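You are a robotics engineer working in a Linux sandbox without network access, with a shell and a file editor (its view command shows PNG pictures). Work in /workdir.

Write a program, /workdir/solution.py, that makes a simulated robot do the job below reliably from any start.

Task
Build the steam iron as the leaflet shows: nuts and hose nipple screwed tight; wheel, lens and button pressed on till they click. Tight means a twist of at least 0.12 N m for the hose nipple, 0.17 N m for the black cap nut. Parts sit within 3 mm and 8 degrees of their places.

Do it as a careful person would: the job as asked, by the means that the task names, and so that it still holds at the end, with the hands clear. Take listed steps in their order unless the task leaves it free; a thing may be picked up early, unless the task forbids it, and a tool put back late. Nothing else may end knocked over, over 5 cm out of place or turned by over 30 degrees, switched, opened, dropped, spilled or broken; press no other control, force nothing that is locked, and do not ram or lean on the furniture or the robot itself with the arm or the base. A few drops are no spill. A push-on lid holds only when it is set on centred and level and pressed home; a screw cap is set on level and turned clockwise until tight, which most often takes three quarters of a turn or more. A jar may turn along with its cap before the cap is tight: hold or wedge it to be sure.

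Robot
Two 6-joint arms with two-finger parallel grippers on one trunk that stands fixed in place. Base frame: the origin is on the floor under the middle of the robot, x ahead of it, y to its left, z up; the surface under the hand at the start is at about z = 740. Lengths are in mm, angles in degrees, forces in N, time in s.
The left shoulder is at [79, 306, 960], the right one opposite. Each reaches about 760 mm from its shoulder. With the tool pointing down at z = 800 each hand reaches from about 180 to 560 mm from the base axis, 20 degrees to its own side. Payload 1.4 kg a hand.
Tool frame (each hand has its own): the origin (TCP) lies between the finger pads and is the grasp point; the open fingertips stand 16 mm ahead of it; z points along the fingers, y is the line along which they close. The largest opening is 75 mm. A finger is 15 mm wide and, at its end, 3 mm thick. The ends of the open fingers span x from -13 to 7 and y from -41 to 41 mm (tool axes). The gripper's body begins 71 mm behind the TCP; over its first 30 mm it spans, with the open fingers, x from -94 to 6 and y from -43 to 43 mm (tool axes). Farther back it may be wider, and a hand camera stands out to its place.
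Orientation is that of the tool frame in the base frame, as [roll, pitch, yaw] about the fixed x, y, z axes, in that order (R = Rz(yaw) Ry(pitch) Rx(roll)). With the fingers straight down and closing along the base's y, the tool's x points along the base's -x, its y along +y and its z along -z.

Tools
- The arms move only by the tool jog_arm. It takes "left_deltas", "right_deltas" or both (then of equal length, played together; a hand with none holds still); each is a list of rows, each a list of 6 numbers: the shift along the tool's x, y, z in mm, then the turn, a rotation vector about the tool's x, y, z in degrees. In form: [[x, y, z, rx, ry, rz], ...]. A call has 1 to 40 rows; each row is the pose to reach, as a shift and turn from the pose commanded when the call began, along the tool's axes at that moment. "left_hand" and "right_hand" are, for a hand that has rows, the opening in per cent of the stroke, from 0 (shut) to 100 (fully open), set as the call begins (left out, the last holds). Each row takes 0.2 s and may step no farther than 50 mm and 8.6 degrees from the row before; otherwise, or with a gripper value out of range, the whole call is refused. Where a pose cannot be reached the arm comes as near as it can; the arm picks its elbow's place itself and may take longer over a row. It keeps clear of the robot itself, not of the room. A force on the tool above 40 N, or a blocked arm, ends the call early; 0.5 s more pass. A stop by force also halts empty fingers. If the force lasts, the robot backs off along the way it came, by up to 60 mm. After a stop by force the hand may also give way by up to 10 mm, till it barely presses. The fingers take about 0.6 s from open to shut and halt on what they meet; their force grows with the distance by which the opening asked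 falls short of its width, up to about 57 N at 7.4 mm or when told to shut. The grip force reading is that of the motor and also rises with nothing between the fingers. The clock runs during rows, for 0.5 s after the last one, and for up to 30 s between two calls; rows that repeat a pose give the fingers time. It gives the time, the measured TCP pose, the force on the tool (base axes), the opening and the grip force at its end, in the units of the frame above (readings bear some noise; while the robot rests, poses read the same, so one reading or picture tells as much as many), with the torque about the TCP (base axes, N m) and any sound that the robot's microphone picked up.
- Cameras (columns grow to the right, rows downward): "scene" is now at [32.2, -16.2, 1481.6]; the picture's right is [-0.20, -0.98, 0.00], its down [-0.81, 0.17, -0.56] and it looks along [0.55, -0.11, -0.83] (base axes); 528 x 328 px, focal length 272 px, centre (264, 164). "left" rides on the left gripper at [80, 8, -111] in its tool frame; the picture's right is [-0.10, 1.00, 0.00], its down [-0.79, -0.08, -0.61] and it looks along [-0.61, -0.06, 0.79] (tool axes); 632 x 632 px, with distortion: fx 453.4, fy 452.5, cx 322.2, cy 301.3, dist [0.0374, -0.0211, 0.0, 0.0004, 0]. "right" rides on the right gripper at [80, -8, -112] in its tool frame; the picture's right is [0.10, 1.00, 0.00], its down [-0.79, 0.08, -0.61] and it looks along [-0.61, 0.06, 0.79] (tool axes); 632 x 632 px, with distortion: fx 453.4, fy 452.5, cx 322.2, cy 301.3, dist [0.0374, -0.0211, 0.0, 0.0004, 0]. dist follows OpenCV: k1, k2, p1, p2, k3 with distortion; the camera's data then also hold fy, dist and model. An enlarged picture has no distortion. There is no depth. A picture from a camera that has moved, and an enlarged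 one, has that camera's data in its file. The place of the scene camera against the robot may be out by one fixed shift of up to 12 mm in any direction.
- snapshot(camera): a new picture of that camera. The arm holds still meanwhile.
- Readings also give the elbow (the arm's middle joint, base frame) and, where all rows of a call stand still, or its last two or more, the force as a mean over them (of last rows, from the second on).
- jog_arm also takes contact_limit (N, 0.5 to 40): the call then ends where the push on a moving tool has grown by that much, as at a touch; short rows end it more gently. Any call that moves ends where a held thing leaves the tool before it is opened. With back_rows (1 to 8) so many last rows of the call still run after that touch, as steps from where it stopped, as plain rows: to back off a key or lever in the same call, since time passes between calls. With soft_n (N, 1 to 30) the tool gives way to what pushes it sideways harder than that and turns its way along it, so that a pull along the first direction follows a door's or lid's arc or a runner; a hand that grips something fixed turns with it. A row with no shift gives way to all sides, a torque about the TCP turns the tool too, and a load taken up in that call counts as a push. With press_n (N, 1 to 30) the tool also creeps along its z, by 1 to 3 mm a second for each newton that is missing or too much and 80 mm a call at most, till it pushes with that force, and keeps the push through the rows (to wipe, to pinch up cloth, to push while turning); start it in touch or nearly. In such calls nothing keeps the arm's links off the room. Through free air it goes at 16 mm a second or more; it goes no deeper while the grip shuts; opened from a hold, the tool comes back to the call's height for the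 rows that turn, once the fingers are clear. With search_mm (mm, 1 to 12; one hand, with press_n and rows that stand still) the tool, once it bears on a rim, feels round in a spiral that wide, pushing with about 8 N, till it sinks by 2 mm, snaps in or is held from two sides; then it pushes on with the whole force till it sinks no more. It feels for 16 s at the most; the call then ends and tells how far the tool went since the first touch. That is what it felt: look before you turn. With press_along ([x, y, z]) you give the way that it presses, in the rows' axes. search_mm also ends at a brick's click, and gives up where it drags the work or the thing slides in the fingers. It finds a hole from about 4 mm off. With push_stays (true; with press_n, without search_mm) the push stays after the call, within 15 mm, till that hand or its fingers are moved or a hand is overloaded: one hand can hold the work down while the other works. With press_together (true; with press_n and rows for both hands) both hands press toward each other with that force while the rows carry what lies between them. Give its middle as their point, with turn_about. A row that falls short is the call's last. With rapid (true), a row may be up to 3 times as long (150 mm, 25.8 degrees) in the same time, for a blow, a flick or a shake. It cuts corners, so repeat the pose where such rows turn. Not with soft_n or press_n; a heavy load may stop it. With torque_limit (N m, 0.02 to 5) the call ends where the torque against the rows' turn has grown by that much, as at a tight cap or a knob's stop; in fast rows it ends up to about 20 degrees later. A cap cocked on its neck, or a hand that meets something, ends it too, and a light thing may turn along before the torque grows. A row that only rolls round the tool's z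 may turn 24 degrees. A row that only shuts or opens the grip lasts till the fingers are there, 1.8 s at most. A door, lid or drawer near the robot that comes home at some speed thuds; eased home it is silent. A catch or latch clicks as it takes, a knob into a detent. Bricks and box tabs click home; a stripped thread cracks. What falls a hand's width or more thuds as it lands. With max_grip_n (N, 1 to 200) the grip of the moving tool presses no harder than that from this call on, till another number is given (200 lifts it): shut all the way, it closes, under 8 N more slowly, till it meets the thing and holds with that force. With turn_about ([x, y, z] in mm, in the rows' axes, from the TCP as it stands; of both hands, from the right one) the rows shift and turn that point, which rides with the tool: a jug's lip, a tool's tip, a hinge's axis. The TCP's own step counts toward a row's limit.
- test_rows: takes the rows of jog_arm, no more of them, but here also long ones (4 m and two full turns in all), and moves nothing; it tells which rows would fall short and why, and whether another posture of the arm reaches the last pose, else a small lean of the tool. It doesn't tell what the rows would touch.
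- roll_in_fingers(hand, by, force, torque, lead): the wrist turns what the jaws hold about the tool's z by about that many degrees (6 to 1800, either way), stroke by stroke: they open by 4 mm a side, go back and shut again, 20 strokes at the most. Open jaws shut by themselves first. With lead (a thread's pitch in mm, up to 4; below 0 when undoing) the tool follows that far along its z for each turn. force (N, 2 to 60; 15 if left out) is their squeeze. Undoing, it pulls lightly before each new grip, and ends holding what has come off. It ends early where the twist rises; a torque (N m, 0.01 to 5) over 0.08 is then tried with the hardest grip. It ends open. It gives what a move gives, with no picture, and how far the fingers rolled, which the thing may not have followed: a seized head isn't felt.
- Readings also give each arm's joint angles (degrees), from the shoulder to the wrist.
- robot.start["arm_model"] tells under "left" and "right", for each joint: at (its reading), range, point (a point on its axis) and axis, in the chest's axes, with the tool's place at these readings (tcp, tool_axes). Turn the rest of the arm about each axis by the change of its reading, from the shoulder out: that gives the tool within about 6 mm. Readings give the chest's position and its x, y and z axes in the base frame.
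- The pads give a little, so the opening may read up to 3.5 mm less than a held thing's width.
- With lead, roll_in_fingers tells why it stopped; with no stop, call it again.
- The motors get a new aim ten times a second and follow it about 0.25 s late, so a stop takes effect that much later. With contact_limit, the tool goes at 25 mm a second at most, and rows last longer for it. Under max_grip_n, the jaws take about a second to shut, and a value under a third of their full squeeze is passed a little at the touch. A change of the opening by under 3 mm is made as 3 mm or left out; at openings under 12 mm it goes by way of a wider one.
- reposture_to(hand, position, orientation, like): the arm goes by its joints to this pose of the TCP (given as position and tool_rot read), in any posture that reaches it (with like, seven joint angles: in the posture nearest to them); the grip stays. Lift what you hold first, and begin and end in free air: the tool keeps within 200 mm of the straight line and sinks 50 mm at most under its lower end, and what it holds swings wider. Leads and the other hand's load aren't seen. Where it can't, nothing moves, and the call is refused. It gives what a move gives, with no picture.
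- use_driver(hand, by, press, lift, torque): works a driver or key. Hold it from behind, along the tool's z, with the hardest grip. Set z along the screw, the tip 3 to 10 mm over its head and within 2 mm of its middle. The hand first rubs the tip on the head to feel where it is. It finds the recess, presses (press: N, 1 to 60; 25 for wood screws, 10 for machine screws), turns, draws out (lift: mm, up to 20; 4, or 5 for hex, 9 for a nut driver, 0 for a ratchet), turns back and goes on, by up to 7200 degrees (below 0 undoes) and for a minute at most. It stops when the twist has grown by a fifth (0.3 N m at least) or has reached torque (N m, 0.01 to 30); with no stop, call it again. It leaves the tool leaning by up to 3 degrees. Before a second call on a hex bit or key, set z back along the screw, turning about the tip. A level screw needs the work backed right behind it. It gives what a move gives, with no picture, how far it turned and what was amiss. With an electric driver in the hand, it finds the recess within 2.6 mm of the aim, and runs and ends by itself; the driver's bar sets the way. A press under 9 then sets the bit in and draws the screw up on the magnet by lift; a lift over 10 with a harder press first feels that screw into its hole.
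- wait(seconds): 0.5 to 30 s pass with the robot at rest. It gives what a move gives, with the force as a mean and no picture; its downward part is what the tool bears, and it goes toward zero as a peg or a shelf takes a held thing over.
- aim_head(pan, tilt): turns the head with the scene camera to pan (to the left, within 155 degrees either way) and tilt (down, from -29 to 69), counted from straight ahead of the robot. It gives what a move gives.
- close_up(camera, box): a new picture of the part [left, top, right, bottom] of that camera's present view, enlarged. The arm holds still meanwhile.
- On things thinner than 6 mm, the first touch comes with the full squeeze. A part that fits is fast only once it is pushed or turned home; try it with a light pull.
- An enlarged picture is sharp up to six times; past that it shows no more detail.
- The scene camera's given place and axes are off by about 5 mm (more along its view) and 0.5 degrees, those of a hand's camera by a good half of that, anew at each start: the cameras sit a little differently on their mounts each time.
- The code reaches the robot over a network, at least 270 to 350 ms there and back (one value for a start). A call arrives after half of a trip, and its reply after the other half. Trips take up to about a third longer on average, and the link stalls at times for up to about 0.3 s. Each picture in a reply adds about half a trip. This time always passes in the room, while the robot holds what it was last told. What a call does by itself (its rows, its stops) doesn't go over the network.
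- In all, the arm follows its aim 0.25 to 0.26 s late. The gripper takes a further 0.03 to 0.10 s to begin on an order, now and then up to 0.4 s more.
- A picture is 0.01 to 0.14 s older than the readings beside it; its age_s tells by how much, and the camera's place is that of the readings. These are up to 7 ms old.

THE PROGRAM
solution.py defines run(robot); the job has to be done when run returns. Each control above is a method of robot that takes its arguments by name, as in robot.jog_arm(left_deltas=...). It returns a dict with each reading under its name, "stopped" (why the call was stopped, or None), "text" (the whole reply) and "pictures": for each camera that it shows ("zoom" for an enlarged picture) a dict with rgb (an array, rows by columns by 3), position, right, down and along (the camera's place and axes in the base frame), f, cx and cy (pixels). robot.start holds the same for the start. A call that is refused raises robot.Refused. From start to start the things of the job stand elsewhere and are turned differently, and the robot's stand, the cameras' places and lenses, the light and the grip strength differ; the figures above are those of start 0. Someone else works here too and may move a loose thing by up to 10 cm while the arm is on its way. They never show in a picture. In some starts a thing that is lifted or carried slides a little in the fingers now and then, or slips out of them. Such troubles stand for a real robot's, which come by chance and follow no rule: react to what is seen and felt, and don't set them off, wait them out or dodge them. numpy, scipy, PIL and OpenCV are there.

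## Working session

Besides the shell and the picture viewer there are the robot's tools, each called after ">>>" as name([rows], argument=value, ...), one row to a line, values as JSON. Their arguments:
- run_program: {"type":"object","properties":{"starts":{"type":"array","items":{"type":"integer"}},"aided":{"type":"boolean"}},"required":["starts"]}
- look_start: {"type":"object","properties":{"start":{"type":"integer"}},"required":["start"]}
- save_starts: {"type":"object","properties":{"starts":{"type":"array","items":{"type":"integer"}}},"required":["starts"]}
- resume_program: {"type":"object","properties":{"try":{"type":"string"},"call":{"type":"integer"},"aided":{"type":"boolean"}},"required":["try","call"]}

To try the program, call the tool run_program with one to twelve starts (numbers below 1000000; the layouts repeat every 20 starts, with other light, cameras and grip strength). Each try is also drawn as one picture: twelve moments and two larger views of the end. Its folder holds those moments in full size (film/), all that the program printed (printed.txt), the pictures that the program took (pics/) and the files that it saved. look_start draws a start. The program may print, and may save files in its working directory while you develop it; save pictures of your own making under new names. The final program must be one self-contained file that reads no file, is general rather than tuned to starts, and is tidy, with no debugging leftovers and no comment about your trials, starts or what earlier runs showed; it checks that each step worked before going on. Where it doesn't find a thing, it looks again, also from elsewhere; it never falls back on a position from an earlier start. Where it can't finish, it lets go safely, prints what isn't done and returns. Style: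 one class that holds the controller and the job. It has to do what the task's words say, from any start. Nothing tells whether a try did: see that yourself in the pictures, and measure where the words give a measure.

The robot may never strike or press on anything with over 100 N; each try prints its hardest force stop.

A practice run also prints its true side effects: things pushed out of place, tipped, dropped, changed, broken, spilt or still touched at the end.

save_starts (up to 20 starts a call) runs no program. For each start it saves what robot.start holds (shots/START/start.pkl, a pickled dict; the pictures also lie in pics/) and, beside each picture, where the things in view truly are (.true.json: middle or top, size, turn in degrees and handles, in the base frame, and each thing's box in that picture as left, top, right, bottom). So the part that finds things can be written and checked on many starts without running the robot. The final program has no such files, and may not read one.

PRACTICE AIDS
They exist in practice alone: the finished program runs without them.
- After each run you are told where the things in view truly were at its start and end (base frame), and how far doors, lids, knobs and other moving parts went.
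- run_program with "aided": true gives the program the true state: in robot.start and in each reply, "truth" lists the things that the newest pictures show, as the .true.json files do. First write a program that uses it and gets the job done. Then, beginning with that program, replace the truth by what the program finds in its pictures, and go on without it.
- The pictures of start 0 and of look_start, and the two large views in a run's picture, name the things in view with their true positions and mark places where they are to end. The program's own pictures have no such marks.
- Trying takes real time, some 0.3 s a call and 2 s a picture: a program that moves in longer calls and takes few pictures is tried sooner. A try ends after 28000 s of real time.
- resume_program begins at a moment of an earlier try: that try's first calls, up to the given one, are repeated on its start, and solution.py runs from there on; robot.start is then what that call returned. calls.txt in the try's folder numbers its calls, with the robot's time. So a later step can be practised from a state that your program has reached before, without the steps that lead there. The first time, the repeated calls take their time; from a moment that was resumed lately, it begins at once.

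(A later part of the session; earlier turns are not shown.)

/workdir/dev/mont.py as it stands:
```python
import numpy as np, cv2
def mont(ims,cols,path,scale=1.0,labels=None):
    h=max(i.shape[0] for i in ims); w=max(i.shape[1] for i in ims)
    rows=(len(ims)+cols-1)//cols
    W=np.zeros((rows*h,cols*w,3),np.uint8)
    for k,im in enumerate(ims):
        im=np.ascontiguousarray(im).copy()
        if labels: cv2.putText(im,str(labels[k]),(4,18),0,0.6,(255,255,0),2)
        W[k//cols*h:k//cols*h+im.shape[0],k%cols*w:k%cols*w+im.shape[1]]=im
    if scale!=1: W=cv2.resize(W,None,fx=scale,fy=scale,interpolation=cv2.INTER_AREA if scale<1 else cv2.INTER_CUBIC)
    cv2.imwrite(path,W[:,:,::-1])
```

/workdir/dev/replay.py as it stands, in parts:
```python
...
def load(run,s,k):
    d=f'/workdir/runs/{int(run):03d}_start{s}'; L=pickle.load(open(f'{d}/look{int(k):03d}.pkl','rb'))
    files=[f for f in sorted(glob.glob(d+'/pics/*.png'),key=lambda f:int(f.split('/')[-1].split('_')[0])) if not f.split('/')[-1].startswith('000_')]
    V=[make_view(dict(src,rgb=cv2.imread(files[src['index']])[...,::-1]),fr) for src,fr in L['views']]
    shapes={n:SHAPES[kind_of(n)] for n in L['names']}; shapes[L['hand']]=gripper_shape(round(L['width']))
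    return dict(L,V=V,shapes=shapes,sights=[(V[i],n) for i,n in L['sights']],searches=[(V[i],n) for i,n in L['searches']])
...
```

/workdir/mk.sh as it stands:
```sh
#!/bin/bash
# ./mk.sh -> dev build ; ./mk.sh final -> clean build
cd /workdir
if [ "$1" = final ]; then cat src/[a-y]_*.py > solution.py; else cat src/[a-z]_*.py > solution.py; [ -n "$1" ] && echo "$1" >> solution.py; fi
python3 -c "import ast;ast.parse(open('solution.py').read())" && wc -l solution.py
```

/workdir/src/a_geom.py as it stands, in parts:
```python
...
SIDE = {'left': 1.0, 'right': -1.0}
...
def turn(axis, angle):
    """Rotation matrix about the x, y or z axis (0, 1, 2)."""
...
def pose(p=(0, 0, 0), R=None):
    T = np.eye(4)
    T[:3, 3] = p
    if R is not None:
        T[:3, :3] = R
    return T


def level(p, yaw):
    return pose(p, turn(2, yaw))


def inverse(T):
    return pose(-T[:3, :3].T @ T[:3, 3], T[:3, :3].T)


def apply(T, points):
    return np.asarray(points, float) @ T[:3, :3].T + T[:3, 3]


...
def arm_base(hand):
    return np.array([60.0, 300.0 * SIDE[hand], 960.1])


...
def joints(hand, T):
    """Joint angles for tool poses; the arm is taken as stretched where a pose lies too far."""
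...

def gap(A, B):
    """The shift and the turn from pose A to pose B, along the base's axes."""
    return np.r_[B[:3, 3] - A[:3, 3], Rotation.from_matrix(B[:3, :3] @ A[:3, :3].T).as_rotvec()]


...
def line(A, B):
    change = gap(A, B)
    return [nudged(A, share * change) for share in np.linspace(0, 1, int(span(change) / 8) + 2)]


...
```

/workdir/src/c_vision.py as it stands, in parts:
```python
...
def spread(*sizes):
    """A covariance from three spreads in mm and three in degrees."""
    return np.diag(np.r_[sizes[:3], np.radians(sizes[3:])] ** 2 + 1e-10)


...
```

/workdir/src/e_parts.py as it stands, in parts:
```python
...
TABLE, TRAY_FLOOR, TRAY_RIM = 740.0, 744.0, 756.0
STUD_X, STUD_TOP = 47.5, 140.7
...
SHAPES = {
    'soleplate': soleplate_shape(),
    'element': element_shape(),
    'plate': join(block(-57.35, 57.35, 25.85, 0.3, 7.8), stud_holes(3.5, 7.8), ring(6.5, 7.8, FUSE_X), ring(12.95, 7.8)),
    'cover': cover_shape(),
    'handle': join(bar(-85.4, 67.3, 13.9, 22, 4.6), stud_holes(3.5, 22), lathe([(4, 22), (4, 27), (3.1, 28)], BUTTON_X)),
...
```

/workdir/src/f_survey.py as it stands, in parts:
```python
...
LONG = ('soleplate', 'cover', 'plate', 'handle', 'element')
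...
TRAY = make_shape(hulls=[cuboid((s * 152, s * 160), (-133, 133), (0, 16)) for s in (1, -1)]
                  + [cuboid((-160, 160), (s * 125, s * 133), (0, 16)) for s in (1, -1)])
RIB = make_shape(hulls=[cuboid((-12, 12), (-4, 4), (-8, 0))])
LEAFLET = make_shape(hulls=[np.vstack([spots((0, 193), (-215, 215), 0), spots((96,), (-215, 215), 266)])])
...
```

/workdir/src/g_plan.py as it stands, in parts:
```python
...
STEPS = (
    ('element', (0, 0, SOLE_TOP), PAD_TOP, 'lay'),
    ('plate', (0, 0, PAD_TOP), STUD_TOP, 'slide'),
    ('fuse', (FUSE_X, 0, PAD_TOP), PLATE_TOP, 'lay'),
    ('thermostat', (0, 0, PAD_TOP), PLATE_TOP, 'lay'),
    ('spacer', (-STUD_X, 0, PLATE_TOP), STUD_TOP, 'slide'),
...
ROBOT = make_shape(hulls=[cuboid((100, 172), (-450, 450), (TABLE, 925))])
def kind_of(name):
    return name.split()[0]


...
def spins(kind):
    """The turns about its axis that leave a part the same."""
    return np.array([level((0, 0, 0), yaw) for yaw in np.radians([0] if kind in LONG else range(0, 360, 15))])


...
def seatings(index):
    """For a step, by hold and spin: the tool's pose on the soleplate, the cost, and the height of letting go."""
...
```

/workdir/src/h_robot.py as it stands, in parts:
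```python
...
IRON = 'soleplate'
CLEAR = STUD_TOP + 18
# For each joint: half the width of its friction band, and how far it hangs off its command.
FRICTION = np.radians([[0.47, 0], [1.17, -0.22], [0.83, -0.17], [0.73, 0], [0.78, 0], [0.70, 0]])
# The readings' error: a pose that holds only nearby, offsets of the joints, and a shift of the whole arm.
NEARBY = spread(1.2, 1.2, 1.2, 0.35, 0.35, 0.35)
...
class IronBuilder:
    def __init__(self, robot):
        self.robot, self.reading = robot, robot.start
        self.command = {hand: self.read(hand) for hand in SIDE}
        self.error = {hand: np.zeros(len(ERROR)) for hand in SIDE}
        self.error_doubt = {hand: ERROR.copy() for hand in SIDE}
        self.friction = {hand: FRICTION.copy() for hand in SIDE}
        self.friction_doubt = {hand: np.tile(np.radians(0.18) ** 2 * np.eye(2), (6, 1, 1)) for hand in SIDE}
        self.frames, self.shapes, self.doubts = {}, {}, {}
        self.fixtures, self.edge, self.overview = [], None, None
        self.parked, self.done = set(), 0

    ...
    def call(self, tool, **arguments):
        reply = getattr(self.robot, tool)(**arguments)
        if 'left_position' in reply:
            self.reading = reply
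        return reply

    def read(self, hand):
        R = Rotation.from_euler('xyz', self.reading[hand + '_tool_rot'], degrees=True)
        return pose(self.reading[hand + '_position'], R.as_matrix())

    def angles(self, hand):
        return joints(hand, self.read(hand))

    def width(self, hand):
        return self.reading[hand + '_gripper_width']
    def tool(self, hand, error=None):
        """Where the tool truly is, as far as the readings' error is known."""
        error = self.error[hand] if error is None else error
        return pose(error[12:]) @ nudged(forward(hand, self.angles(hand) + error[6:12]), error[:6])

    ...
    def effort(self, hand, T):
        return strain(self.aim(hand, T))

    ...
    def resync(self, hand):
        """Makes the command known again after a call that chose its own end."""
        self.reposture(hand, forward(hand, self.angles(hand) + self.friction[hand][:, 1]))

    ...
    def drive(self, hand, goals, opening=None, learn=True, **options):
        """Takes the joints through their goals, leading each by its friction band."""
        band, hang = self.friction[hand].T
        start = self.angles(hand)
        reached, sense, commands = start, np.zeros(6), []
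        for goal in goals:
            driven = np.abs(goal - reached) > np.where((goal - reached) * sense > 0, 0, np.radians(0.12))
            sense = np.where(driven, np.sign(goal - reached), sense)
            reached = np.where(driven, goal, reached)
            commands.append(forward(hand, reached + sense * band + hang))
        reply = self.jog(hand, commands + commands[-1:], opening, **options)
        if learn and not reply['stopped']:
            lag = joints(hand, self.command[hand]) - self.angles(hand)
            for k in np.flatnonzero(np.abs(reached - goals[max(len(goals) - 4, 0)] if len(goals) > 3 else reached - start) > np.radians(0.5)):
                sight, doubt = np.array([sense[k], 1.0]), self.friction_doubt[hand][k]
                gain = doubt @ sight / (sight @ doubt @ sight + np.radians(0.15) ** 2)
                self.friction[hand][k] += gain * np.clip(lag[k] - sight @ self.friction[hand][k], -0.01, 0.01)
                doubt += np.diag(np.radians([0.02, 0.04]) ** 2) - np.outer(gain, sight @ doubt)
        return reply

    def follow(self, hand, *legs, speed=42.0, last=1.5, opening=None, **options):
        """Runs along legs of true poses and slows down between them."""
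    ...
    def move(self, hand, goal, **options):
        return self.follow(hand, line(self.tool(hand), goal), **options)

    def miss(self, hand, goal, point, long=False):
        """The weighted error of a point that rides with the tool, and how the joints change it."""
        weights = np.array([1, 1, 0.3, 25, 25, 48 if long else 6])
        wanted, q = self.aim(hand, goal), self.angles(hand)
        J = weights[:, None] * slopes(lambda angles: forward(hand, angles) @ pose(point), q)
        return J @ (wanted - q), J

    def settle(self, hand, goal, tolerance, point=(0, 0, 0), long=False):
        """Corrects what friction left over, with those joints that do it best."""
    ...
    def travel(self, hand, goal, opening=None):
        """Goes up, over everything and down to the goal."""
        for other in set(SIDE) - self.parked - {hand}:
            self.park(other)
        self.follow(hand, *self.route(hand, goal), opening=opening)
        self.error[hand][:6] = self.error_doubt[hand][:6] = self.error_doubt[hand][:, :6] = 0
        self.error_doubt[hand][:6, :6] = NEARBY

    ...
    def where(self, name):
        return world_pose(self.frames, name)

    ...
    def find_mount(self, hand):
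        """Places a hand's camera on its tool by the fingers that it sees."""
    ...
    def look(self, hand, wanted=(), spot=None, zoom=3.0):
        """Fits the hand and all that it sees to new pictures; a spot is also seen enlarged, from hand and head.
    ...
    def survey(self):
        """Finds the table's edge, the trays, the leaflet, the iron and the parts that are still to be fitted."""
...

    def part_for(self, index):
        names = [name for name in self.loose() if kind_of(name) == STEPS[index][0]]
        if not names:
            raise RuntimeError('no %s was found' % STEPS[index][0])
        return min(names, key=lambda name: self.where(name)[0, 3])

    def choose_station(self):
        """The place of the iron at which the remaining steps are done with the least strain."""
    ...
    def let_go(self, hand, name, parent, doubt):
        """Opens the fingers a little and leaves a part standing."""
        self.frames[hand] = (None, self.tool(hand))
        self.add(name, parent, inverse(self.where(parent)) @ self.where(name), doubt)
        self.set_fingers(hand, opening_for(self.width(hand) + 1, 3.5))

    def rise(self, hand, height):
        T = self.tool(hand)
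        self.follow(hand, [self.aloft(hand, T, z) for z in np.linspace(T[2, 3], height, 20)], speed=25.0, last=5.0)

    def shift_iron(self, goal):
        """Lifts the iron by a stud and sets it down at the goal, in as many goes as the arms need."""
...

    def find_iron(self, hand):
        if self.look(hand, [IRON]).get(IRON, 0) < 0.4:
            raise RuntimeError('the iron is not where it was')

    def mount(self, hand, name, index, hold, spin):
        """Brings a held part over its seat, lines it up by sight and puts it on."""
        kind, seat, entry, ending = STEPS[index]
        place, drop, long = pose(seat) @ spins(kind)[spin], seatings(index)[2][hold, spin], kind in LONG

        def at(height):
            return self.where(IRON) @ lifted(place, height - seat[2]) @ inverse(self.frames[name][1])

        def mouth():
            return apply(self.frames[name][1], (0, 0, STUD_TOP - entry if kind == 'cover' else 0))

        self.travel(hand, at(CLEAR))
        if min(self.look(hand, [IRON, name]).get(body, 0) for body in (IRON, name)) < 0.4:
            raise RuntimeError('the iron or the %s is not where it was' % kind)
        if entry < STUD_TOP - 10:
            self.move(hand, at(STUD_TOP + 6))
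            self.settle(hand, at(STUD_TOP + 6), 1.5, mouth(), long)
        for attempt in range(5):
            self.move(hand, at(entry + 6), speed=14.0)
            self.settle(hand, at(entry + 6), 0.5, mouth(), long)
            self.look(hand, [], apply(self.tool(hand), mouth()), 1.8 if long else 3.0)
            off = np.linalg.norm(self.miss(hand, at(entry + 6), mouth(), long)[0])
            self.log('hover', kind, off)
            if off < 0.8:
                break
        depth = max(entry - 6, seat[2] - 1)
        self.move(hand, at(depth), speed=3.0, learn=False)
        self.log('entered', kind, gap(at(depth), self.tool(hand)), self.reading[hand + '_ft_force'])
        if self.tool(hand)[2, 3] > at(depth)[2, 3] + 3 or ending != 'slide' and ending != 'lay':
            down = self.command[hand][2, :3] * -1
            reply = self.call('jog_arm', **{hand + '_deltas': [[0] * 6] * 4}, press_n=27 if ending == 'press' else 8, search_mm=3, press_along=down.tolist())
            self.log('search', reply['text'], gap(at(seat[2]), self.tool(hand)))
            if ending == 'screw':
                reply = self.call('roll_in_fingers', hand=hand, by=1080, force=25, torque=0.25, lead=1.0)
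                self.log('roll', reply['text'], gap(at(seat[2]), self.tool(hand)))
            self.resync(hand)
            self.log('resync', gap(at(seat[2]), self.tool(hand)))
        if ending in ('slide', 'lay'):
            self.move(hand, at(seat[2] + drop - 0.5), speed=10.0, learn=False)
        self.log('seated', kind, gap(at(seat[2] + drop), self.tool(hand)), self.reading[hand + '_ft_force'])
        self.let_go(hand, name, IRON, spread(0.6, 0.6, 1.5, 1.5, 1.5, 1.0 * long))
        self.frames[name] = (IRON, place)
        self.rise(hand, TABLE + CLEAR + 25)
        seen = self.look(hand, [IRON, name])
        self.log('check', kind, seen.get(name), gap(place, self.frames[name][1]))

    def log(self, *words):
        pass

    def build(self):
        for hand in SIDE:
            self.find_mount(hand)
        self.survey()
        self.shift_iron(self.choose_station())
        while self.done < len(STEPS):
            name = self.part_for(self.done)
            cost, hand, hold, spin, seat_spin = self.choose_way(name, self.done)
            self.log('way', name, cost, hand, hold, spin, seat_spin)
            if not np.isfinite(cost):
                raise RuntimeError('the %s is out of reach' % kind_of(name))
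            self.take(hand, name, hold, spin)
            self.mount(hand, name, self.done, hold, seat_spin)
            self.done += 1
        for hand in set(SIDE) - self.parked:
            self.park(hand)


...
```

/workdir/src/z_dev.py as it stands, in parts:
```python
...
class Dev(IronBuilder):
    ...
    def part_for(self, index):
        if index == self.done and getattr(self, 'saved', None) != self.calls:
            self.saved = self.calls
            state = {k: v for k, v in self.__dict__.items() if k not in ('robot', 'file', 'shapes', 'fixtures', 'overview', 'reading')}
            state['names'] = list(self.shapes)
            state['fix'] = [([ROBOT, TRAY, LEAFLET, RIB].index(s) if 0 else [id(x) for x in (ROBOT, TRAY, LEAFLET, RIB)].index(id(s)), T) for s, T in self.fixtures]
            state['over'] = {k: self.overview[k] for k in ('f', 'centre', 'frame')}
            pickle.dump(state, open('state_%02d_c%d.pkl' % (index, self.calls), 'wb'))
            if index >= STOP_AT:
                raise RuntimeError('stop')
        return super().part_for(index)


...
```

```bash
cd /workdir && cat > dev/play4.py <<'E'
import pickle, numpy as np, sys
np.set_printoptions(precision=2, suppress=True, linewidth=250)
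S={k:[] for k in range(6)}
for s in (9,14,35):
    D=pickle.load(open(f'runs/010_start{s}/play.pkl','rb'))
    for hand in ('left','right'):
        d=[x for x in D if x[0]==hand]
        step=np.degrees([x[1] for x in d]); q=np.degrees([x[2] for x in d]); c=np.degrees([x[3] for x in d]); lag=c-q
        for k in range(6):
            for i in range(1,len(q)):
                if step[i,k]*step[i-1,k]>0: S[k].append(np.sign(step[i,k])*(lag[i,k]-lag[i-1,k]))
        for k in (1,2,3):
            print(s,hand,k,'+',lag[step[:,k]>0,k],'-',lag[step[:,k]<0,k]) if s!=35 else 0
        # coupling: lag residual against the steps of the other joints
        if s==14:
          for k in (1,2,3):
            m=step[:,k]!=0; A=np.c_[np.sign(step[m,k]),np.ones(m.sum()),step[m][:,[1,2,3]]]
            co=np.linalg.lstsq(A,lag[m,k],rcond=None)[0]; print('   coupling',k,co,(lag[m,k]-A@co).std())
for k in range(6): print(k,np.mean(S[k]).round(2),np.std(S[k]).round(2),len(S[k]))
E
python3 dev/play4.py
```

```text
9 left 1 + [1.26 1.61 1.45 1.51 1.1  1.34 1.55 1.31 1.4 ] - [-1.66 -1.77 -1.79 -1.87 -1.97 -1.72 -2.08 -1.89 -1.63]
9 left 2 + [0.16 0.47 0.42 0.91 0.84 0.57 0.86 0.63 0.38] - [-0.6  -1.31 -1.1  -1.23 -1.03 -1.09]
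9 left 3 + [0.74 0.93 0.63 0.72 0.99 0.93 0.71] - [-0.53 -0.2  -0.57 -0.52 -0.5  -0.84 -0.53]
9 right 1 + [0.95 0.86 0.84 1.03 1.01 1.04] - [-1.43 -1.41 -1.49 -1.74 -1.31 -1.88 -1.48 -1.3 ]
9 right 2 + [0.77 0.72 0.62 0.49 0.35 0.57 0.72] - [-1.06 -1.11 -0.99 -0.68 -1.41 -0.65 -0.64]
9 right 3 + [0.32 0.69 0.52 1.03 0.68 0.56 0.78] - [-0.71 -0.77 -0.76 -0.35 -0.78 -0.99 -0.61 -0.99 -0.54 -0.85]
14 left 1 + [1.69 1.21 1.65 1.55 1.49 1.41 1.47 1.71 1.62 1.42] - [-1.8  -1.7  -2.23 -2.04 -1.92 -1.78 -1.83 -1.82]
14 left 2 + [0.57 0.29 0.91 0.61 0.91 0.69 0.49] - [-1.37 -1.62 -0.73 -0.77 -1.45 -0.76 -1.49 -1.67 -1.51]
14 left 3 + [0.93 1.31 0.9  0.93 0.77 1.04 1.09 1.28 1.08 0.95] - [-0.6  -1.01 -0.99 -0.71 -0.51 -0.6 ]
   coupling 1 [ 1.83 -0.19 -0.19 -0.05  0.07] 0.1365553249407272
   coupling 2 [ 0.73 -0.28 -0.24  0.27 -0.12] 0.2744390894156836
   coupling 3 [ 0.7   0.19  0.07 -0.25  0.12] 0.15050777727678297
14 right 1 + [1.18 1.32 1.21 0.88 0.89 1.08 0.99 1.07] - [-1.21 -1.6  -1.75 -1.62 -1.66 -1.82 -1.8  -1.52 -1.8  -1.77]
14 right 2 + [0.61 0.49 0.99 0.92 1.   0.74 0.74] - [-1.19 -1.27 -1.75 -0.56 -0.97]
14 right 3 + [0.75 0.61 0.76 1.1  0.79 0.71 0.49 0.77] - [-0.67 -0.83 -0.91 -0.44 -0.81 -0.68]
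   coupling 1 [ 1.43 -0.29 -0.06 -0.07 -0.04] 0.15792740935872157
   coupling 2 [ 1.28 -0.21 -0.08 -0.43 -0.07] 0.2610406817434234
   coupling 3 [ 0.64  0.01 -0.04 -0.11  0.14] 0.13526378077514542
0 0.01 0.09 22
1 -0.05 0.22 31
2 -0.1 0.29 18
3 0.03 0.25 19
4 -0.01 0.17 22
5 -0.01 0.2 27
```

```bash
cd /workdir && python3 - <<'E'
import re
p='src/h_robot.py'; s=open(p).read()
def rep(a,b,cnt=1):
    global s
    assert s.count(a)>=1,a
    s=s.replace(a,b)
rep("""# For each joint: half the width of its friction band, and how far it hangs off its command.
FRICTION = np.radians([[0.47, 0], [1.17, -0.22], [0.83, -0.17], [0.73, 0], [0.78, 0], [0.70, 0]])
""","""# For each joint: how far it trails its command, how far it hangs off it, and its play against the motor.
FRICTION = np.radians([[0.62, 0], [1.3, -0.22], [0.87, -0.19], [0.84, 0], [0.85, 0], [0.77, 0]])
PLAY = np.radians([0.18, 0.03, 0.03, 0.1, 0.11, 0.07])
""")
rep("""        self.command = {hand: self.read(hand) for hand in SIDE}
""","""        self.command = {hand: self.read(hand) for hand in SIDE}
        self.angles = {hand: joints(hand, self.read(hand)) for hand in SIDE}
""")
rep("""            self.reading = reply
        return reply
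""","""            self.reading = reply
            for hand in SIDE:
                motors = joints(hand, self.read(hand))
                self.angles[hand] = self.angles[hand].clip(motors - PLAY, motors + PLAY)
        return reply
""")
rep("""    def angles(self, hand):
        return joints(hand, self.read(hand))

""","")
s=s.replace("self.angles(hand)","self.angles[hand]")
rep("""            sense = np.where(driven, np.sign(goal - reached), sense)
""","""            self.angles[hand] = np.where(driven & ((goal - reached) * sense < 0), reached, self.angles[hand])
            sense = np.where(driven, np.sign(goal - reached), sense)
""")
a=s.index("    def find_iron"); b=s.index("    def log(self")
s=s[:a]+'''    def mount(self, hand, name, index, hold, spin):
        """Brings a held part over its seat, lines it up by sight and puts it on."""
        kind, seat, entry, ending = STEPS[index]
        place, drop, long = pose(seat) @ spins(kind)[spin], seatings(index)[2][hold, spin], kind in LONG

        def at(height, aside=0):
            return self.where(IRON) @ pose((0, aside, height - seat[2])) @ place @ inverse(self.frames[name][1])

        def mouth():
            return apply(self.frames[name][1], (0, 0, STUD_TOP - entry if kind == 'cover' else 0))

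        asides = (-95, 95) if kind == 'cover' else (0,)
        self.travel(hand, min((at(CLEAR, aside) for aside in asides), key=lambda T: self.effort(hand, T)))
        seen = self.look(hand, [IRON, name])
        if min(seen.get(body, 0) for body in (IRON, name)) < 0.4:
            raise RuntimeError('the iron or the %s is not where it was' % kind)
        if entry < STUD_TOP - 10:
            self.move(hand, at(STUD_TOP + 6), speed=25.0)
            self.settle(hand, at(STUD_TOP + 6), 1.5, mouth(), long)
        self.move(hand, swung(hand, at(entry), 6), speed=14.0)
        for attempt in range(5):
            self.settle(hand, swung(hand, at(entry), 6), 0.6, mouth(), long)
            self.look(hand, [], apply(self.tool(hand), mouth()), 1.8 if long else 3.0)
            off = np.linalg.norm(self.miss(hand, swung(hand, at(entry), 6), mouth(), long)[0])
            self.log('hover', kind, off)
            if off < 0.9:
                break
        depth = max(entry - 10, seat[2] - 2)
        start = self.tool(hand)
        arc = [swung(hand, start, -down) for down in np.linspace(0, start[2, 3] - at(entry - 2)[2, 3], 4)]
        self.follow(hand, arc + line(arc[-1], at(depth)), speed=3.0, learn=False)
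        self.log('entered', kind, gap(at(depth), self.tool(hand)), self.reading[hand + '_ft_force'])
        if self.tool(hand)[2, 3] > at(depth)[2, 3] + 5 or ending != 'slide' and ending != 'lay':
            down = self.command[hand][2, :3] * -1
            reply = self.call('jog_arm', **{hand + '_deltas': [[0] * 6] * 4}, press_n=27 if ending == 'press' else 8, search_mm=3, press_along=down.tolist())
            self.log('search', gap(at(seat[2]), self.tool(hand)))
            if ending == 'screw':
                reply = self.call('roll_in_fingers', hand=hand, by=1080, force=25, torque=0.25, lead=1.0)
                self.log('roll', gap(at(seat[2]), self.tool(hand)))
            self.resync(hand)
            self.log('resync', gap(at(seat[2]), self.tool(hand)))
        if ending in ('slide', 'lay'):
            self.move(hand, at(seat[2] + drop - 0.5), speed=10.0, learn=False)
        self.log('seated', kind, gap(at(seat[2] + drop), self.tool(hand)), self.reading[hand + '_ft_force'])
        self.let_go(hand, name, IRON, spread(0.5, 0.5, 2, 0.3, 0.3, 0.6 * long))
        self.frames[name] = (IRON, place)
        self.rise(hand, TABLE + CLEAR + 25)
        seen = self.look(hand, [IRON, name], self.where(name)[:3, 3], 1.8 if long else 3.0)
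        self.log('check', kind, seen.get(name), gap(place, self.frames[name][1]))

'''+s[b:]
rep("""    def build(self):
        for hand in SIDE:
            self.find_mount(hand)
        self.survey()
        self.shift_iron(self.choose_station())
""","""    def prepare(self):
        for hand in SIDE:
            self.find_mount(hand)
        self.survey()
        self.shift_iron(self.choose_station())

    def build(self):
        self.prepare()
""")
open(p,'w').write(s)

p='src/a_geom.py'; s=open(p).read()
rep('''def gap(A, B):''','''def swung(hand, T, height):
    """T raised by the shoulder joint alone."""
    shoulder = level(arm_base(hand), joints(hand, T)[0]) @ pose((20, 0, 0))
    local = inverse(shoulder) @ T
    return shoulder @ pose(R=turn(1, -height / local[0, 3])) @ local


def gap(A, B):''')
open(p,'w').write(s)

p='src/z_dev.py'; s=open(p).read()
s=s.replace("self.angles(hand)","self.angles[hand]")
rep("""            pickle.dump(state, open('state_%02d_c%d.pkl' % (index, self.calls), 'wb'))
""","""            state['over']['image'] = np.zeros(self.overview['image'].shape, 'u1')[..., :1]
            state['key'] = [list(self.reading[h + '_position']) for h in SIDE]
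            pickle.dump(state, open('state_%02d_c%d.pkl' % (index, self.calls), 'wb'))
""")
rep("""    def part_for(self, index):""","""    def prepare(self):
        if not self.robot.start['clock']:
            return super().prepare()
        import glob
        key = [list(self.reading[h + '_position']) for h in SIDE]
        for path in sorted(glob.glob('/workdir/runs/*/state_*.pkl'))[::-1]:
            state = pickle.load(open(path, 'rb'))
            if 'key' in state and np.abs(np.array(state['key']) - key).max() < 0.35:
                self.__dict__.update(state)
                self.shapes = {name: SHAPES[kind_of(name)] for name in state['names']}
                self.fixtures = [((ROBOT, TRAY, LEAFLET, RIB)[k], T) for k, T in state['fix']]
                self.overview = state['over']
                return self.log('resumed', path)
        raise RuntimeError('no state')

    def part_for(self, index):""")
open(p,'w').write(s)
E
./mk.sh
```

```text
1573 solution.py
```

>>> run_program(starts=[1,9,14,17,8])

```text
start 1: the program ran to its end; ended at 900 s after 392 calls; force stops 0; side effects: press handle is still touched; picture: runs/011_start1/film.png
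truly, at the start (base frame, mm): soleplate middle [348.0, -3.0, 811.0], turned -11.0 degrees; heating element middle [459.0, 340.0, 755.0], turned -82.0 degrees; pressure plate middle [367.0, 338.0, 748.0], turned -82.0 degrees; thermostat middle [501.0, 235.0, 767.0], turned -69.0 degrees; thermal fuse middle [394.0, 224.0, 754.0], turned -82.0 degrees; steel cover middle [446.0, -254.0, 771.0], turned -84.0 degrees; cork handle middle [334.0, -241.0, 758.0], turned -84.0 degrees; white spacer middle [293.0, 376.0, 752.0], turned -82.0 degrees; handle post middle [248.0, -194.0, 766.0], turned -84.0 degrees; washer middle [249.0, -320.0, 753.0], turned -84.0 degrees; white spacer middle [238.0, 369.0, 752.0], turned -82.0 degrees; handle post middle [255.0, -254.0, 766.0], turned -84.0 degrees; washer middle [255.0, -372.0, 753.0], turned -84.0 degrees; black cap nut middle [245.0, 294.0, 753.0], turned 98.0 degrees; black cap nut middle [255.0, 220.0, 753.0], turned 98.0 degrees; thermostat wheel middle [326.0, 209.0, 751.0], turned 98.0 degrees
truly, at the end (base frame, mm): soleplate middle [295.0, 20.0, 811.0], turned -109.0 degrees; steel cover middle [295.0, 20.0, 782.0], turned -110.0 degrees; cork handle middle [291.0, 18.0, 909.0], turned -108.0 degrees; handle post middle [307.0, 53.0, 822.0], turned 163.0 degrees; handle post middle [276.0, -37.0, 822.0], turned -85.0 degrees; black cap nut middle [245.0, 294.0, 753.0], turned 98.0 degrees; black cap nut middle [255.0, 220.0, 753.0], turned 98.0 degrees; thermostat wheel middle [292.0, 7.0, 810.0], turned -42.0 degrees; yellow lamp lens middle [316.0, 75.0, 808.0], turned 84.0 degrees; hose nipple middle [302.0, -66.0, 818.0], turned 74.0 degrees; red steam button middle [300.0, 327.0, 750.0], turned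 98.0 degrees; iron cover tray middle [362.0, -268.0, 748.0], turned -84.0 degrees; iron element tray middle [364.0, 295.0, 748.0], turned -82.0 degrees; iron leaflet middle [674.0, 3.0, 873.0], turned -89.0 degrees
FAILED at step 12 RuntimeError('the iron or the handle is not where it was')

start 9: the program ran to its end; ended at 863 s after 441 calls; force stops 1, the hardest at 92 N; side effects: press lens is still touched; picture: runs/011_start9/film.png
truly, at the start (base frame, mm): soleplate middle [379.0, 88.0, 811.0], turned -142.0 degrees; heating element middle [474.0, 388.0, 755.0], turned -90.0 degrees; pressure plate middle [381.0, 399.0, 748.0], turned -90.0 degrees; thermostat middle [553.0, 377.0, 763.0], turned 43.0 degrees; thermal fuse middle [394.0, 281.0, 754.0], turned -90.0 degrees; steel cover middle [455.0, -246.0, 771.0], turned -90.0 degrees; cork handle middle [345.0, -221.0, 758.0], turned -90.0 degrees; white spacer middle [313.0, 446.0, 752.0], turned -90.0 degrees; handle post middle [265.0, -165.0, 766.0], turned -90.0 degrees; washer middle [252.0, -290.0, 753.0], turned -90.0 degrees; handle post middle [265.0, -225.0, 766.0], turned -90.0 degrees; washer middle [252.0, -342.0, 753.0], turned -90.0 degrees; black cap nut middle [256.0, 371.0, 753.0], turned 90.0 degrees; black cap nut middle [256.0, 296.0, 753.0], turned 90.0 degrees; thermostat wheel middle [324.0, 276.0, 751.0], turned 90.0 degrees; yellow lamp lens middle [314.0, 341.0, 750.0], turned 90.0 degrees
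truly, at the end (base frame, mm): soleplate middle [352.0, 10.0, 811.0], turned -125.0 degrees; heating element middle [345.0, -1.0, 765.0], turned -125.0 degrees; pressure plate middle [344.0, 0.0, 767.0], turned -125.0 degrees; thermostat middle [344.0, 0.0, 786.0], turned 53.0 degrees; thermal fuse middle [360.0, 21.0, 774.0], turned 156.0 degrees; steel cover middle [383.0, 28.0, 838.0], turned -121.0 degrees; cork handle middle [345.0, -221.0, 758.0], turned -90.0 degrees; white spacer middle [318.0, -39.0, 779.0], turned 90.0 degrees; handle post middle [265.0, -165.0, 766.0], turned -90.0 degrees; white spacer middle [372.0, 39.0, 779.0], turned -69.0 degrees; handle post middle [265.0, -225.0, 766.0], turned -90.0 degrees; black cap nut middle [256.0, 371.0, 753.0], turned 90.0 degrees; black cap nut middle [257.0, 296.0, 753.0], turned 90.0 degrees; thermostat wheel middle [598.0, -460.0, 756.0], turned 86.0 degrees; yellow lamp lens middle [400.0, 71.0, 883.0], turned 89.0 degrees; hose nipple middle [340.0, -342.0, 758.0], turned 90.0 degrees
FAILED at step 8 RuntimeError('the iron or the lens is not where it was')

start 14: the program ran to its end; ended at 581 s after 292 calls; force stops 0; side effects: press wheel is still touched; picture: runs/011_start14/film.png
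truly, at the start (base frame, mm): soleplate middle [431.0, -16.0, 811.0], turned -15.0 degrees; heating element middle [515.0, 366.0, 755.0], turned -94.0 degrees; pressure plate middle [424.0, 382.0, 748.0], turned -94.0 degrees; thermal fuse middle [428.0, 264.0, 754.0], turned -94.0 degrees; steel cover middle [501.0, -253.0, 771.0], turned -90.0 degrees; cork handle middle [390.0, -228.0, 758.0], turned -90.0 degrees; white spacer middle [359.0, 434.0, 752.0], turned -94.0 degrees; handle post middle [310.0, -173.0, 766.0], turned -90.0 degrees; washer middle [298.0, -299.0, 753.0], turned -90.0 degrees; white spacer middle [304.0, 437.0, 752.0], turned -94.0 degrees; handle post middle [310.0, -233.0, 766.0], turned -90.0 degrees; washer middle [298.0, -351.0, 753.0], turned -90.0 degrees; black cap nut middle [296.0, 363.0, 753.0], turned 86.0 degrees; black cap nut middle [291.0, 288.0, 753.0], turned 86.0 degrees; thermostat wheel middle [358.0, 264.0, 751.0], turned 86.0 degrees; yellow lamp lens middle [352.0, 329.0, 750.0], turned 86.0 degrees
truly, at the end (base frame, mm): soleplate middle [321.0, -2.0, 811.0], turned 69.0 degrees; heating element middle [326.0, 10.0, 765.0], turned 68.0 degrees; pressure plate middle [325.0, 11.0, 767.0], turned 69.0 degrees; thermostat middle [321.0, 13.0, 788.0], turned -57.0 degrees; thermal fuse middle [315.0, -14.0, 776.0], turned -103.0 degrees; steel cover middle [329.0, -19.0, 841.0], turned 67.0 degrees; cork handle middle [390.0, -228.0, 758.0], turned -90.0 degrees; white spacer middle [344.0, 54.0, 779.0], turned -75.0 degrees; handle post middle [310.0, -173.0, 766.0], turned -90.0 degrees; washer middle [298.0, -299.0, 753.0], turned -90.0 degrees; white spacer middle [309.0, -34.0, 779.0], turned 73.0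 degrees; handle post middle [310.0, -233.0, 766.0], turned -90.0 degrees; washer middle [298.0, -351.0, 753.0], turned -90.0 degrees; thermostat wheel middle [361.0, -24.0, 904.0], turned -85.0 degrees; hose nipple middle [386.0, -350.0, 758.0], turned 90.0 degrees; iron cover tray middle [416.0, -258.0, 748.0], turned -90.0 degrees
FAILED at step 7 RuntimeError('the iron or the wheel is not where it was')

start 17: the program ran to its end; ended at 128 s after 63 calls; force stops 0; side effects: press element is still touched; picture: runs/011_start17/film.png
truly, at the start (base frame, mm): soleplate middle [440.0, 59.0, 811.0], turned -71.0 degrees; heating element middle [517.0, 408.0, 755.0], turned -82.0 degrees; pressure plate middle [425.0, 406.0, 748.0], turned -82.0 degrees; thermostat middle [515.0, 259.0, 767.0], turned 16.0 degrees; thermal fuse middle [454.0, 291.0, 754.0], turned -82.0 degrees; steel cover middle [500.0, -247.0, 771.0], turned -87.0 degrees; cork handle middle [389.0, -227.0, 758.0], turned -87.0 degrees; white spacer middle [350.0, 443.0, 752.0], turned -82.0 degrees; handle post middle [306.0, -176.0, 766.0], turned -87.0 degrees; washer middle [299.0, -301.0, 753.0], turned -87.0 degrees; white spacer middle [296.0, 435.0, 752.0], turned -82.0 degrees; handle post middle [309.0, -236.0, 766.0], turned -87.0 degrees; washer middle [302.0, -353.0, 753.0], turned -87.0 degrees; black cap nut middle [304.0, 360.0, 753.0], turned 98.0 degrees; black cap nut middle [315.0, 286.0, 753.0], turned 98.0 degrees; thermostat wheel middle [385.0, 276.0, 751.0], turned 98.0 degrees
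truly, at the end (base frame, mm): soleplate middle [301.0, 53.0, 811.0], turned -104.0 degrees; heating element middle [519.0, 408.0, 755.0], turned -80.0 degrees; pressure plate middle [425.0, 406.0, 748.0], turned -82.0 degrees; thermostat middle [515.0, 259.0, 767.0], turned 16.0 degrees; thermal fuse middle [454.0, 291.0, 754.0], turned -82.0 degrees; steel cover middle [500.0, -247.0, 771.0], turned -87.0 degrees; cork handle middle [389.0, -227.0, 758.0], turned -87.0 degrees; handle post middle [306.0, -176.0, 766.0], turned -87.0 degrees; washer middle [299.0, -301.0, 753.0], turned -87.0 degrees; handle post middle [309.0, -236.0, 766.0], turned -87.0 degrees; washer middle [302.0, -353.0, 753.0], turned -87.0 degrees; black cap nut middle [304.0, 360.0, 753.0], turned 98.0 degrees; black cap nut middle [315.0, 286.0, 753.0], turned 98.0 degrees; thermostat wheel middle [385.0, 276.0, 751.0], turned 98.0 degrees; hose nipple middle [390.0, -349.0, 758.0], turned 93.0 degrees; red steam button middle [358.0, 393.0, 750.0], turned 98.0 degrees
FAILED at step 0 RuntimeError('the fingers did not get down to the element')

start 8: the program ran to its end; ended at 936 s after 421 calls; force stops 0; side effects: press handle is still touched; picture: runs/011_start8/film.png
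truly, at the start (base frame, mm): soleplate middle [462.0, -10.0, 811.0], turned 18.0 degrees; heating element middle [521.0, 313.0, 755.0], turned -90.0 degrees; pressure plate middle [416.0, 295.0, 748.0], turned -88.0 degrees; thermostat middle [606.0, 164.0, 763.0], turned 96.0 degrees; thermal fuse middle [433.0, 178.0, 754.0], turned -87.0 degrees; steel cover middle [493.0, -335.0, 771.0], turned -90.0 degrees; cork handle middle [383.0, -310.0, 758.0], turned -90.0 degrees; handle post middle [303.0, -255.0, 766.0], turned -90.0 degrees; washer middle [291.0, -380.0, 753.0], turned -90.0 degrees; handle post middle [303.0, -315.0, 766.0], turned -90.0 degrees; black cap nut middle [291.0, 262.0, 753.0], turned 92.0 degrees; black cap nut middle [294.0, 187.0, 753.0], turned 92.0 degrees; thermostat wheel middle [363.0, 170.0, 751.0], turned 92.0 degrees; yellow lamp lens middle [350.0, 234.0, 750.0], turned 92.0 degrees; hose nipple middle [379.0, -432.0, 758.0], turned 90.0 degrees; red steam button middle [348.0, 289.0, 750.0], turned 92.0 degrees
truly, at the end (base frame, mm): soleplate middle [352.0, 10.0, 811.0], turned -149.0 degrees; steel cover middle [352.0, 10.0, 782.0], turned -149.0 degrees; cork handle middle [347.0, 9.0, 915.0], turned -149.0 degrees; handle post middle [382.0, 28.0, 822.0], turned -107.0 degrees; handle post middle [300.0, -20.0, 822.0], turned -75.0 degrees; black cap nut middle [291.0, 262.0, 753.0], turned 92.0 degrees; black cap nut middle [294.0, 187.0, 753.0], turned 92.0 degrees; thermostat wheel middle [342.0, -1.0, 813.0], turned -94.0 degrees; yellow lamp lens middle [402.0, 40.0, 807.0], turned 89.0 degrees; hose nipple middle [357.0, -152.0, 749.0], turned 173.0 degrees; red steam button middle [348.0, 289.0, 750.0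], turned 92.0 degrees; iron element tray middle [410.0, 252.0, 748.0], turned -87.0 degrees; iron cover tray middle [408.0, -339.0, 748.0], turned -90.0 degrees; iron leaflet middle [724.0, -126.0, 873.0], turned -95.0 degrees
FAILED at step 12 RuntimeError('the iron or the handle is not where it was')
```

```bash
cd /workdir && grep -v -e drive -e 'load moved' -e '  look' runs/011_start1/log.txt | cut -c1-330 | grep -v Traceback | head -90
```

```text
  10.2 c16 station [365.26  -8.93] -10.50 -> [292.6   -0.19] -105.12 edge 197.69 18.29
  73.2 c35 way element 0 1.79 left 14 0 0
 113.4 c52 hover element 2.35
 117.8 c56 hover element 0.63
 122.5 c57 entered element [-0.46  0.48  0.68  0.24  0.24 -0.09] [-0.2, 0.1, 4.0]
 124.0 c58 seated element [-0.67 -0.12 -0.14 -0.27 -0.03 -0.16] [5.2, -8.7, -2.3]
 128.6 c63 check element 0.70 [-0.01  1.29 -3.83  0.3  -1.41  0.1 ]
 128.6 c63 way plate 0 2.94 left 18 0 0
 163.7 c79 hover plate 1.99
 170.9 c84 hover plate 0.64
 175.7 c85 entered plate [-1.04  1.49 -4.92  0.2   0.55 -0.13] [-0.4, -1.4, 0.0]
 178.8 c86 seated plate [-1.56  1.   -4.3   0.19  0.23  0.18] [1.4, -0.4, 0.3]
 182.9 c91 check plate 0.62 [-0.06 -0.45  4.37  0.29 -1.31  0.37]
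 182.9 c91 way fuse 0 0.65 left 0 0 3
 216.2 c105 hover fuse 2.04
 223.0 c110 hover fuse 0.20
 228.5 c111 entered fuse [-0.17  0.54  8.63 -0.07 -0.02 -0.1 ] [-0.9, 0.9, 7.2]
 245.8 c112    text jog_arm the left tool went since the first touch: [-0.2, 0.0, -4.2]
 245.8 c112 search [-0.19  0.46  2.53  0.2  -0.11  0.71]
 246.9 c113 resync [ 0.19  0.37  3.24  0.17 -0.24  0.71]
 248.4 c114 seated fuse [-0.02  0.42  3.14  0.19 -0.22  0.55] [1.1, -2.5, 6.9]
 252.4 c119 check fuse 0.78 [-0.35  0.08  3.76  0.18 -0.14  0.  ]
 252.4 c119 way thermostat 0 1.38 left 7 23 8
 281.1 c132 hover thermostat 1.23
 285.7 c136 hover thermostat 0.71
 290.6 c137 entered thermostat [-0.26 -0.38  3.75 -0.11  0.45 -0.07] [1.2, -0.8, 5.0]
 292.1 c138 seated thermostat [-0.35 -0.33  1.85 -0.24  0.32 -0.  ] [5.5, -5.3, 2.8]
 296.4 c143 check thermostat 0.76 [ 0.12 -0.42  1.84  0.09 -0.13  0.  ]
 296.4 c143 way spacer 1 0.51 left 1 0 11
 323.6 c156 hover spacer 0.87
 328.6 c157 entered spacer [-0.65  1.02 -1.21  0.11 -0.01  0.19] [0.9, -0.6, 2.3]
 332.3 c158 seated spacer [-0.72  1.05  0.46  0.17  0.09 -0.27] [0.4, -0.4, 6.1]
 336.3 c163 check spacer 0.88 [ 0.33 -0.69  0.92  0.12  0.07  0.  ]
 336.3 c163 way spacer 0 0.84 left 1 1 9
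 363.4 c176 hover spacer 0.88
 368.4 c177 entered spacer [-0.32 -0.19  2.41  0.22 -0.2  -0.27] [0.5, -1.4, 2.5]
 372.1 c178 seated spacer [-0.2   0.    1.68 -0.08  0.1  -0.05] [-0.1, -1.6, 3.2]
 376.4 c183 check spacer 0.72 [-0.35 -0.53  0.9   0.34 -0.05 -0.  ]
 376.4 c183 way cover 0 2.17 right 19 0 0
 427.0 c203 hover cover 1.09
 442.2 c212 hover cover 1.16
 451.1 c218 hover cover 0.53
 456.0 c219 entered cover [-1.03 -0.17  0.91  0.36 -0.01  0.15] [5.0, 8.3, -1.6]
 459.3 c220 seated cover [-0.64 -0.39 -0.48  0.19 -0.1  -0.12] [-0.2, 1.6, 1.8]
 463.5 c225 check cover 0.79 [ 1.11  0.76  0.96  0.66 -0.28  0.13]
 463.5 c225 way wheel 0 0.73 left 2 0 0
 500.7 c239 hover wheel 0.97
 505.6 c243 hover wheel 0.53
 510.7 c244 entered wheel [-0.28  0.17  6.47  0.   -0.09  0.15] [0.4, 0.0, 9.0]
 527.8 c245    text jog_arm the left tool went since the first touch: [-0.1, 0.1, -0.2]
 527.8 c245 search [-1.08 -0.02  3.59 -1.24 -0.79  1.71]
 528.9 c246 resync [-0.64 -0.18  4.61 -1.32 -0.95  1.72]
 528.9 c246 seated wheel [-0.64 -0.18  4.61 -1.32 -0.95  1.72] [0.7, -0.6, 1.1]
 532.7 c251 check wheel 0.64 [ 0.24  1.15  4.04  0.76 -0.46 -0.  ]
 532.7 c251 way lens 0 0.75 left 0 0 9
 562.9 c264 hover lens 1.52
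 577.6 c273 hover lens 0.98
 592.7 c282 hover lens 0.92
 607.2 c291 hover lens 0.81
 613.4 c292 entered lens [-0.41 -1.06  3.48 -0.22  0.48  0.03] [2.6, -1.1, 6.3]
 631.0 c293    text jog_arm the left tool went since the first touch: [-0.3, -0.1, -0.2]
 631.0 c293 search [-1.17 -1.47  0.72 -0.7   0.04  1.29]
 632.2 c294 resync [-0.83 -1.94  1.25 -0.81  0.03  1.14]
 632.2 c294 seated lens [-0.83 -1.94  1.25 -0.81  0.03  1.14] [-2.5, 1.0, 2.0]
 636.3 c299 check lens 0.64 [ 1.07  0.3   3.23 -0.01  0.11  0.  ]
 636.3 c299 way nipple 0 0.04 right 0 0 5
 675.7 c316 hover nipple 2.00
 684.7 c322 hover nipple 0.42
 689.7 c323 entered nipple [ 0.9  -0.32  5.55 -0.08  0.18  0.  ] [1.2, -0.4, 6.4]
 707.0 c324    text jog_arm the right tool went since the first touch: [0.0, 0.0, -0.1]
 707.0 c324 search [ 1.34 -0.75  3.57  0.37  0.27  1.67]
 771.4 c325    text roll_in_fingers fingers rolled: 32.0 | strokes: 3
 771.4 c325 roll [  9.91  -2.48  -8.06  -2.64  -0.18 -52.96]
 772.5 c326 resync [ 10.54  -2.04  -7.6   -2.46  -0.29 -52.96]
 772.5 c326 seated nipple [ 10.54  -2.04  -7.6   -2.46  -0.29 -52.96] [0.6, -0.3, -1.3]
 776.1 c331 check nipple 0.17 [0. 0. 0. 0. 0. 0.]
 776.1 c331 way post 1 0.21 right 0 7 4
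 808.3 c344 hover post 2.94
 816.5 c350 hover post 1.26
 821.4 c354 hover post 0.40
 826.6 c355 entered post [-0.43  0.62  0.42 -0.25  0.13  0.58] [6.9, 7.3, 1.2]
 829.7 c356 seated post [-0.54  0.4   0.88  0.01 -0.11  0.14] [0.1, 0.5, 3.5]
 833.8 c361 check post 0.51 [-0.59 -0.22  0.92  0.05 -0.14  0.  ]
 833.8 c361 way post 0 0.00 right 0 7 11
 862.6 c374 hover post 1.01
 867.9 c378 hover post 0.64
 873.6 c379 entered post [0.49 1.57 0.95 0.35 0.03 0.11] [-0.1, 1.6, 2.9]
 876.7 c380 seated post [ 0.78  0.59 -0.   -0.05 -0.29  0.02] [0.1, 0.4, 4.3]
 880.2 c385 check post 0.57 [-0.13  0.67  0.19 -0.27 -0.46  0.  ]
 880.2 c385 way handle 0 0.00 right 15 0 0
```

```bash
cd /workdir && ls runs/011_start1 | grep -v look | head -40; sed -n 240,250p runs/011_start1/calls.txt | cut -c1-260; grep -n -i -e click -e sound -e heard -r runs/011_*/calls.txt runs/011_*/log.txt runs/011_*/printed.txt | head; cat dev/show.py; awk '$2=="c243"||$2=="c244"||$2=="c245"||$2=="c251"||$2=="c292"||$2=="c299"||$2=="c322"||$2=="c331"' runs/011_start1/log.txt | cut -c1-250
```

```text
calls.txt
film
film.png
log.txt
pics
printed.txt
solution.py
state_00_c16.pkl
state_00_c35.pkl
state_01_c63.pkl
state_02_c91.pkl
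state_03_c119.pkl
state_04_c143.pkl
state_05_c163.pkl
state_06_c183.pkl
state_07_c225.pkl
state_08_c251.pkl
state_09_c299.pkl
state_10_c331.pkl
state_11_c361.pkl
state_12_c385.pkl
240 505.6 s jog_arm
241 505.9 s snapshot
242 506.5 s close_up
243 507.1 s close_up
244 510.7 s jog_arm
245 527.8 s jog_arm
246 528.9 s reposture_to
247 530.2 s jog_arm
248 532.7 s jog_arm
249 533.0 s snapshot
250 533.6 s close_up
runs/011_start8/log.txt:289: 643.3 c290    text jog_arm the left tool went since the first touch: [0.3, 0.5, -1.3] | heard: snap | stopped in row 4 (left hand): it sank and bears again, or is held from two sides; the commanded pose is now the measured one
runs/011_start9/log.txt:150: 312.5 c157    text jog_arm heard: thud
# show.py out_scale cols run:look ...   -> /tmp/a.png
import sys,glob,cv2; sys.path.insert(0,'/workdir/dev')
from mont import mont
scale,cols=float(sys.argv[1]),int(sys.argv[2]); ims=[]; lab=[]
for a in sys.argv[3:]:
    run,s,ks=a.split(':')
    for k in ks.split(','):
        ims.append(cv2.imread(f'/workdir/runs/{int(run):03d}_start{s}/look{int(k):03d}.jpg')[...,::-1]); lab.append(f'{s}:{k}')
mont(ims,cols,'/tmp/a.png',scale,lab)
 505.6 c243   look 42 1.0s left hand moved [-0.15  0.02 -0.19 -0.01  0.03  0.  ] sole0:0.73/206 cove0:0.80/287 whee0:0.68/101 post0:0.88/12 post0:0.76/28 sole1:0.79/230 cove1:0.82/196 whee1:0.68/211 sole2:0.78/173 cove2:0.75/445
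 505.6 c243      load moved [ 0.06  0.07  0.04  0.08 -0.11 -0.  ]
 505.6 c243 hover wheel 0.53
 510.7 c244    drive left 6 left deg [0.05, 0.8, 0.4, -1.12, 0.1, 0.19] mm [-0.41 -0.63 -6.23] F [0.4, 0.0, 9.0] w 30.70
 510.7 c244 entered wheel [-0.28  0.17  6.47  0.   -0.09  0.15] [0.4, 0.0, 9.0]
 527.8 c245    text jog_arm the left tool went since the first touch: [-0.1, 0.1, -0.2]
 527.8 c245 search [-1.08 -0.02  3.59 -1.24 -0.79  1.71]
 532.7 c251   look 43 1.2s left hand moved [ 0.45  0.7  -0.81  0.1  -0.01  0.29] sole0:0.71/93 cove0:0.76/317 hand0:0.80/29 whee0:0.64/144 post0:0.74/32 post0:0.75/32 wash0:0.38/14 wash0:0.60/14 sole1:0.70/141 cove1:0.80/738 whee1:0.62/392 sole2:0.73
 532.7 c251 check wheel 0.64 [ 0.24  1.15  4.04  0.76 -0.46 -0.  ]
 532.7 c251 way lens 0 0.75 left 0 0 9
 613.4 c292    drive left 13 left deg [-0.04, 0.11, 0.65, -1.02, -0.46, -0.01] mm [-0.3   0.66 -3.36] F [2.6, -1.1, 6.3] w 12.60
 613.4 c292 entered lens [-0.41 -1.06  3.48 -0.22  0.48  0.03] [2.6, -1.1, 6.3]
 636.3 c299   look 50 0.8s left hand moved [ 0.4   0.43 -0.07  0.01  0.25  0.33] sole0:0.66/92 cove0:0.71/271 whee0:0.71/134 nut 0:0.79/67 lens0:0.64/47 sole1:0.76/217 cove1:0.80/437 whee1:0.56/55 lens1:0.84/135 sole2:0.78/102 cove2:0.81/289 whee2:0.
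 636.3 c299 check lens 0.64 [ 1.07  0.3   3.23 -0.01  0.11  0.  ]
 636.3 c299 way nipple 0 0.04 right 0 0 5
 684.7 c322   look 54 0.7s right hand moved [ 0.04  0.14 -0.19 -0.04  0.04  0.01] sole0:0.53/85 cove0:0.77/372 hand0:0.83/112 whee0:0.70/243 nipp0:0.62/147 sole1:0.66/180 cove1:0.75/268 nipp1:0.69/355 sole2:0.75/43 cove2:0.79/265 hand2:0.80/63 whee2:
 684.7 c322      load moved [ 0.02 -0.03  0.01 -0.03 -0.05 -0.  ]
 684.7 c322 hover nipple 0.42
 776.1 c331   look 55 0.9s right hand moved [-2.8   1.12  2.27 -0.02  0.34  0.01] sole0:0.28/21 cove0:0.37/184 hand0:0.84/106 nipp0:0.17/98 wash0:0.53/9 sole1:0.25/60 cove1:0.31/398 nipp1:0.10/269 sole2:0.65/108 cove2:0.77/363 hand2:0.25/66 whee2:0.7
 776.1 c331 check nipple 0.17 [0. 0. 0. 0. 0. 0.]
 776.1 c331 way post 1 0.21 right 0 7 4
```

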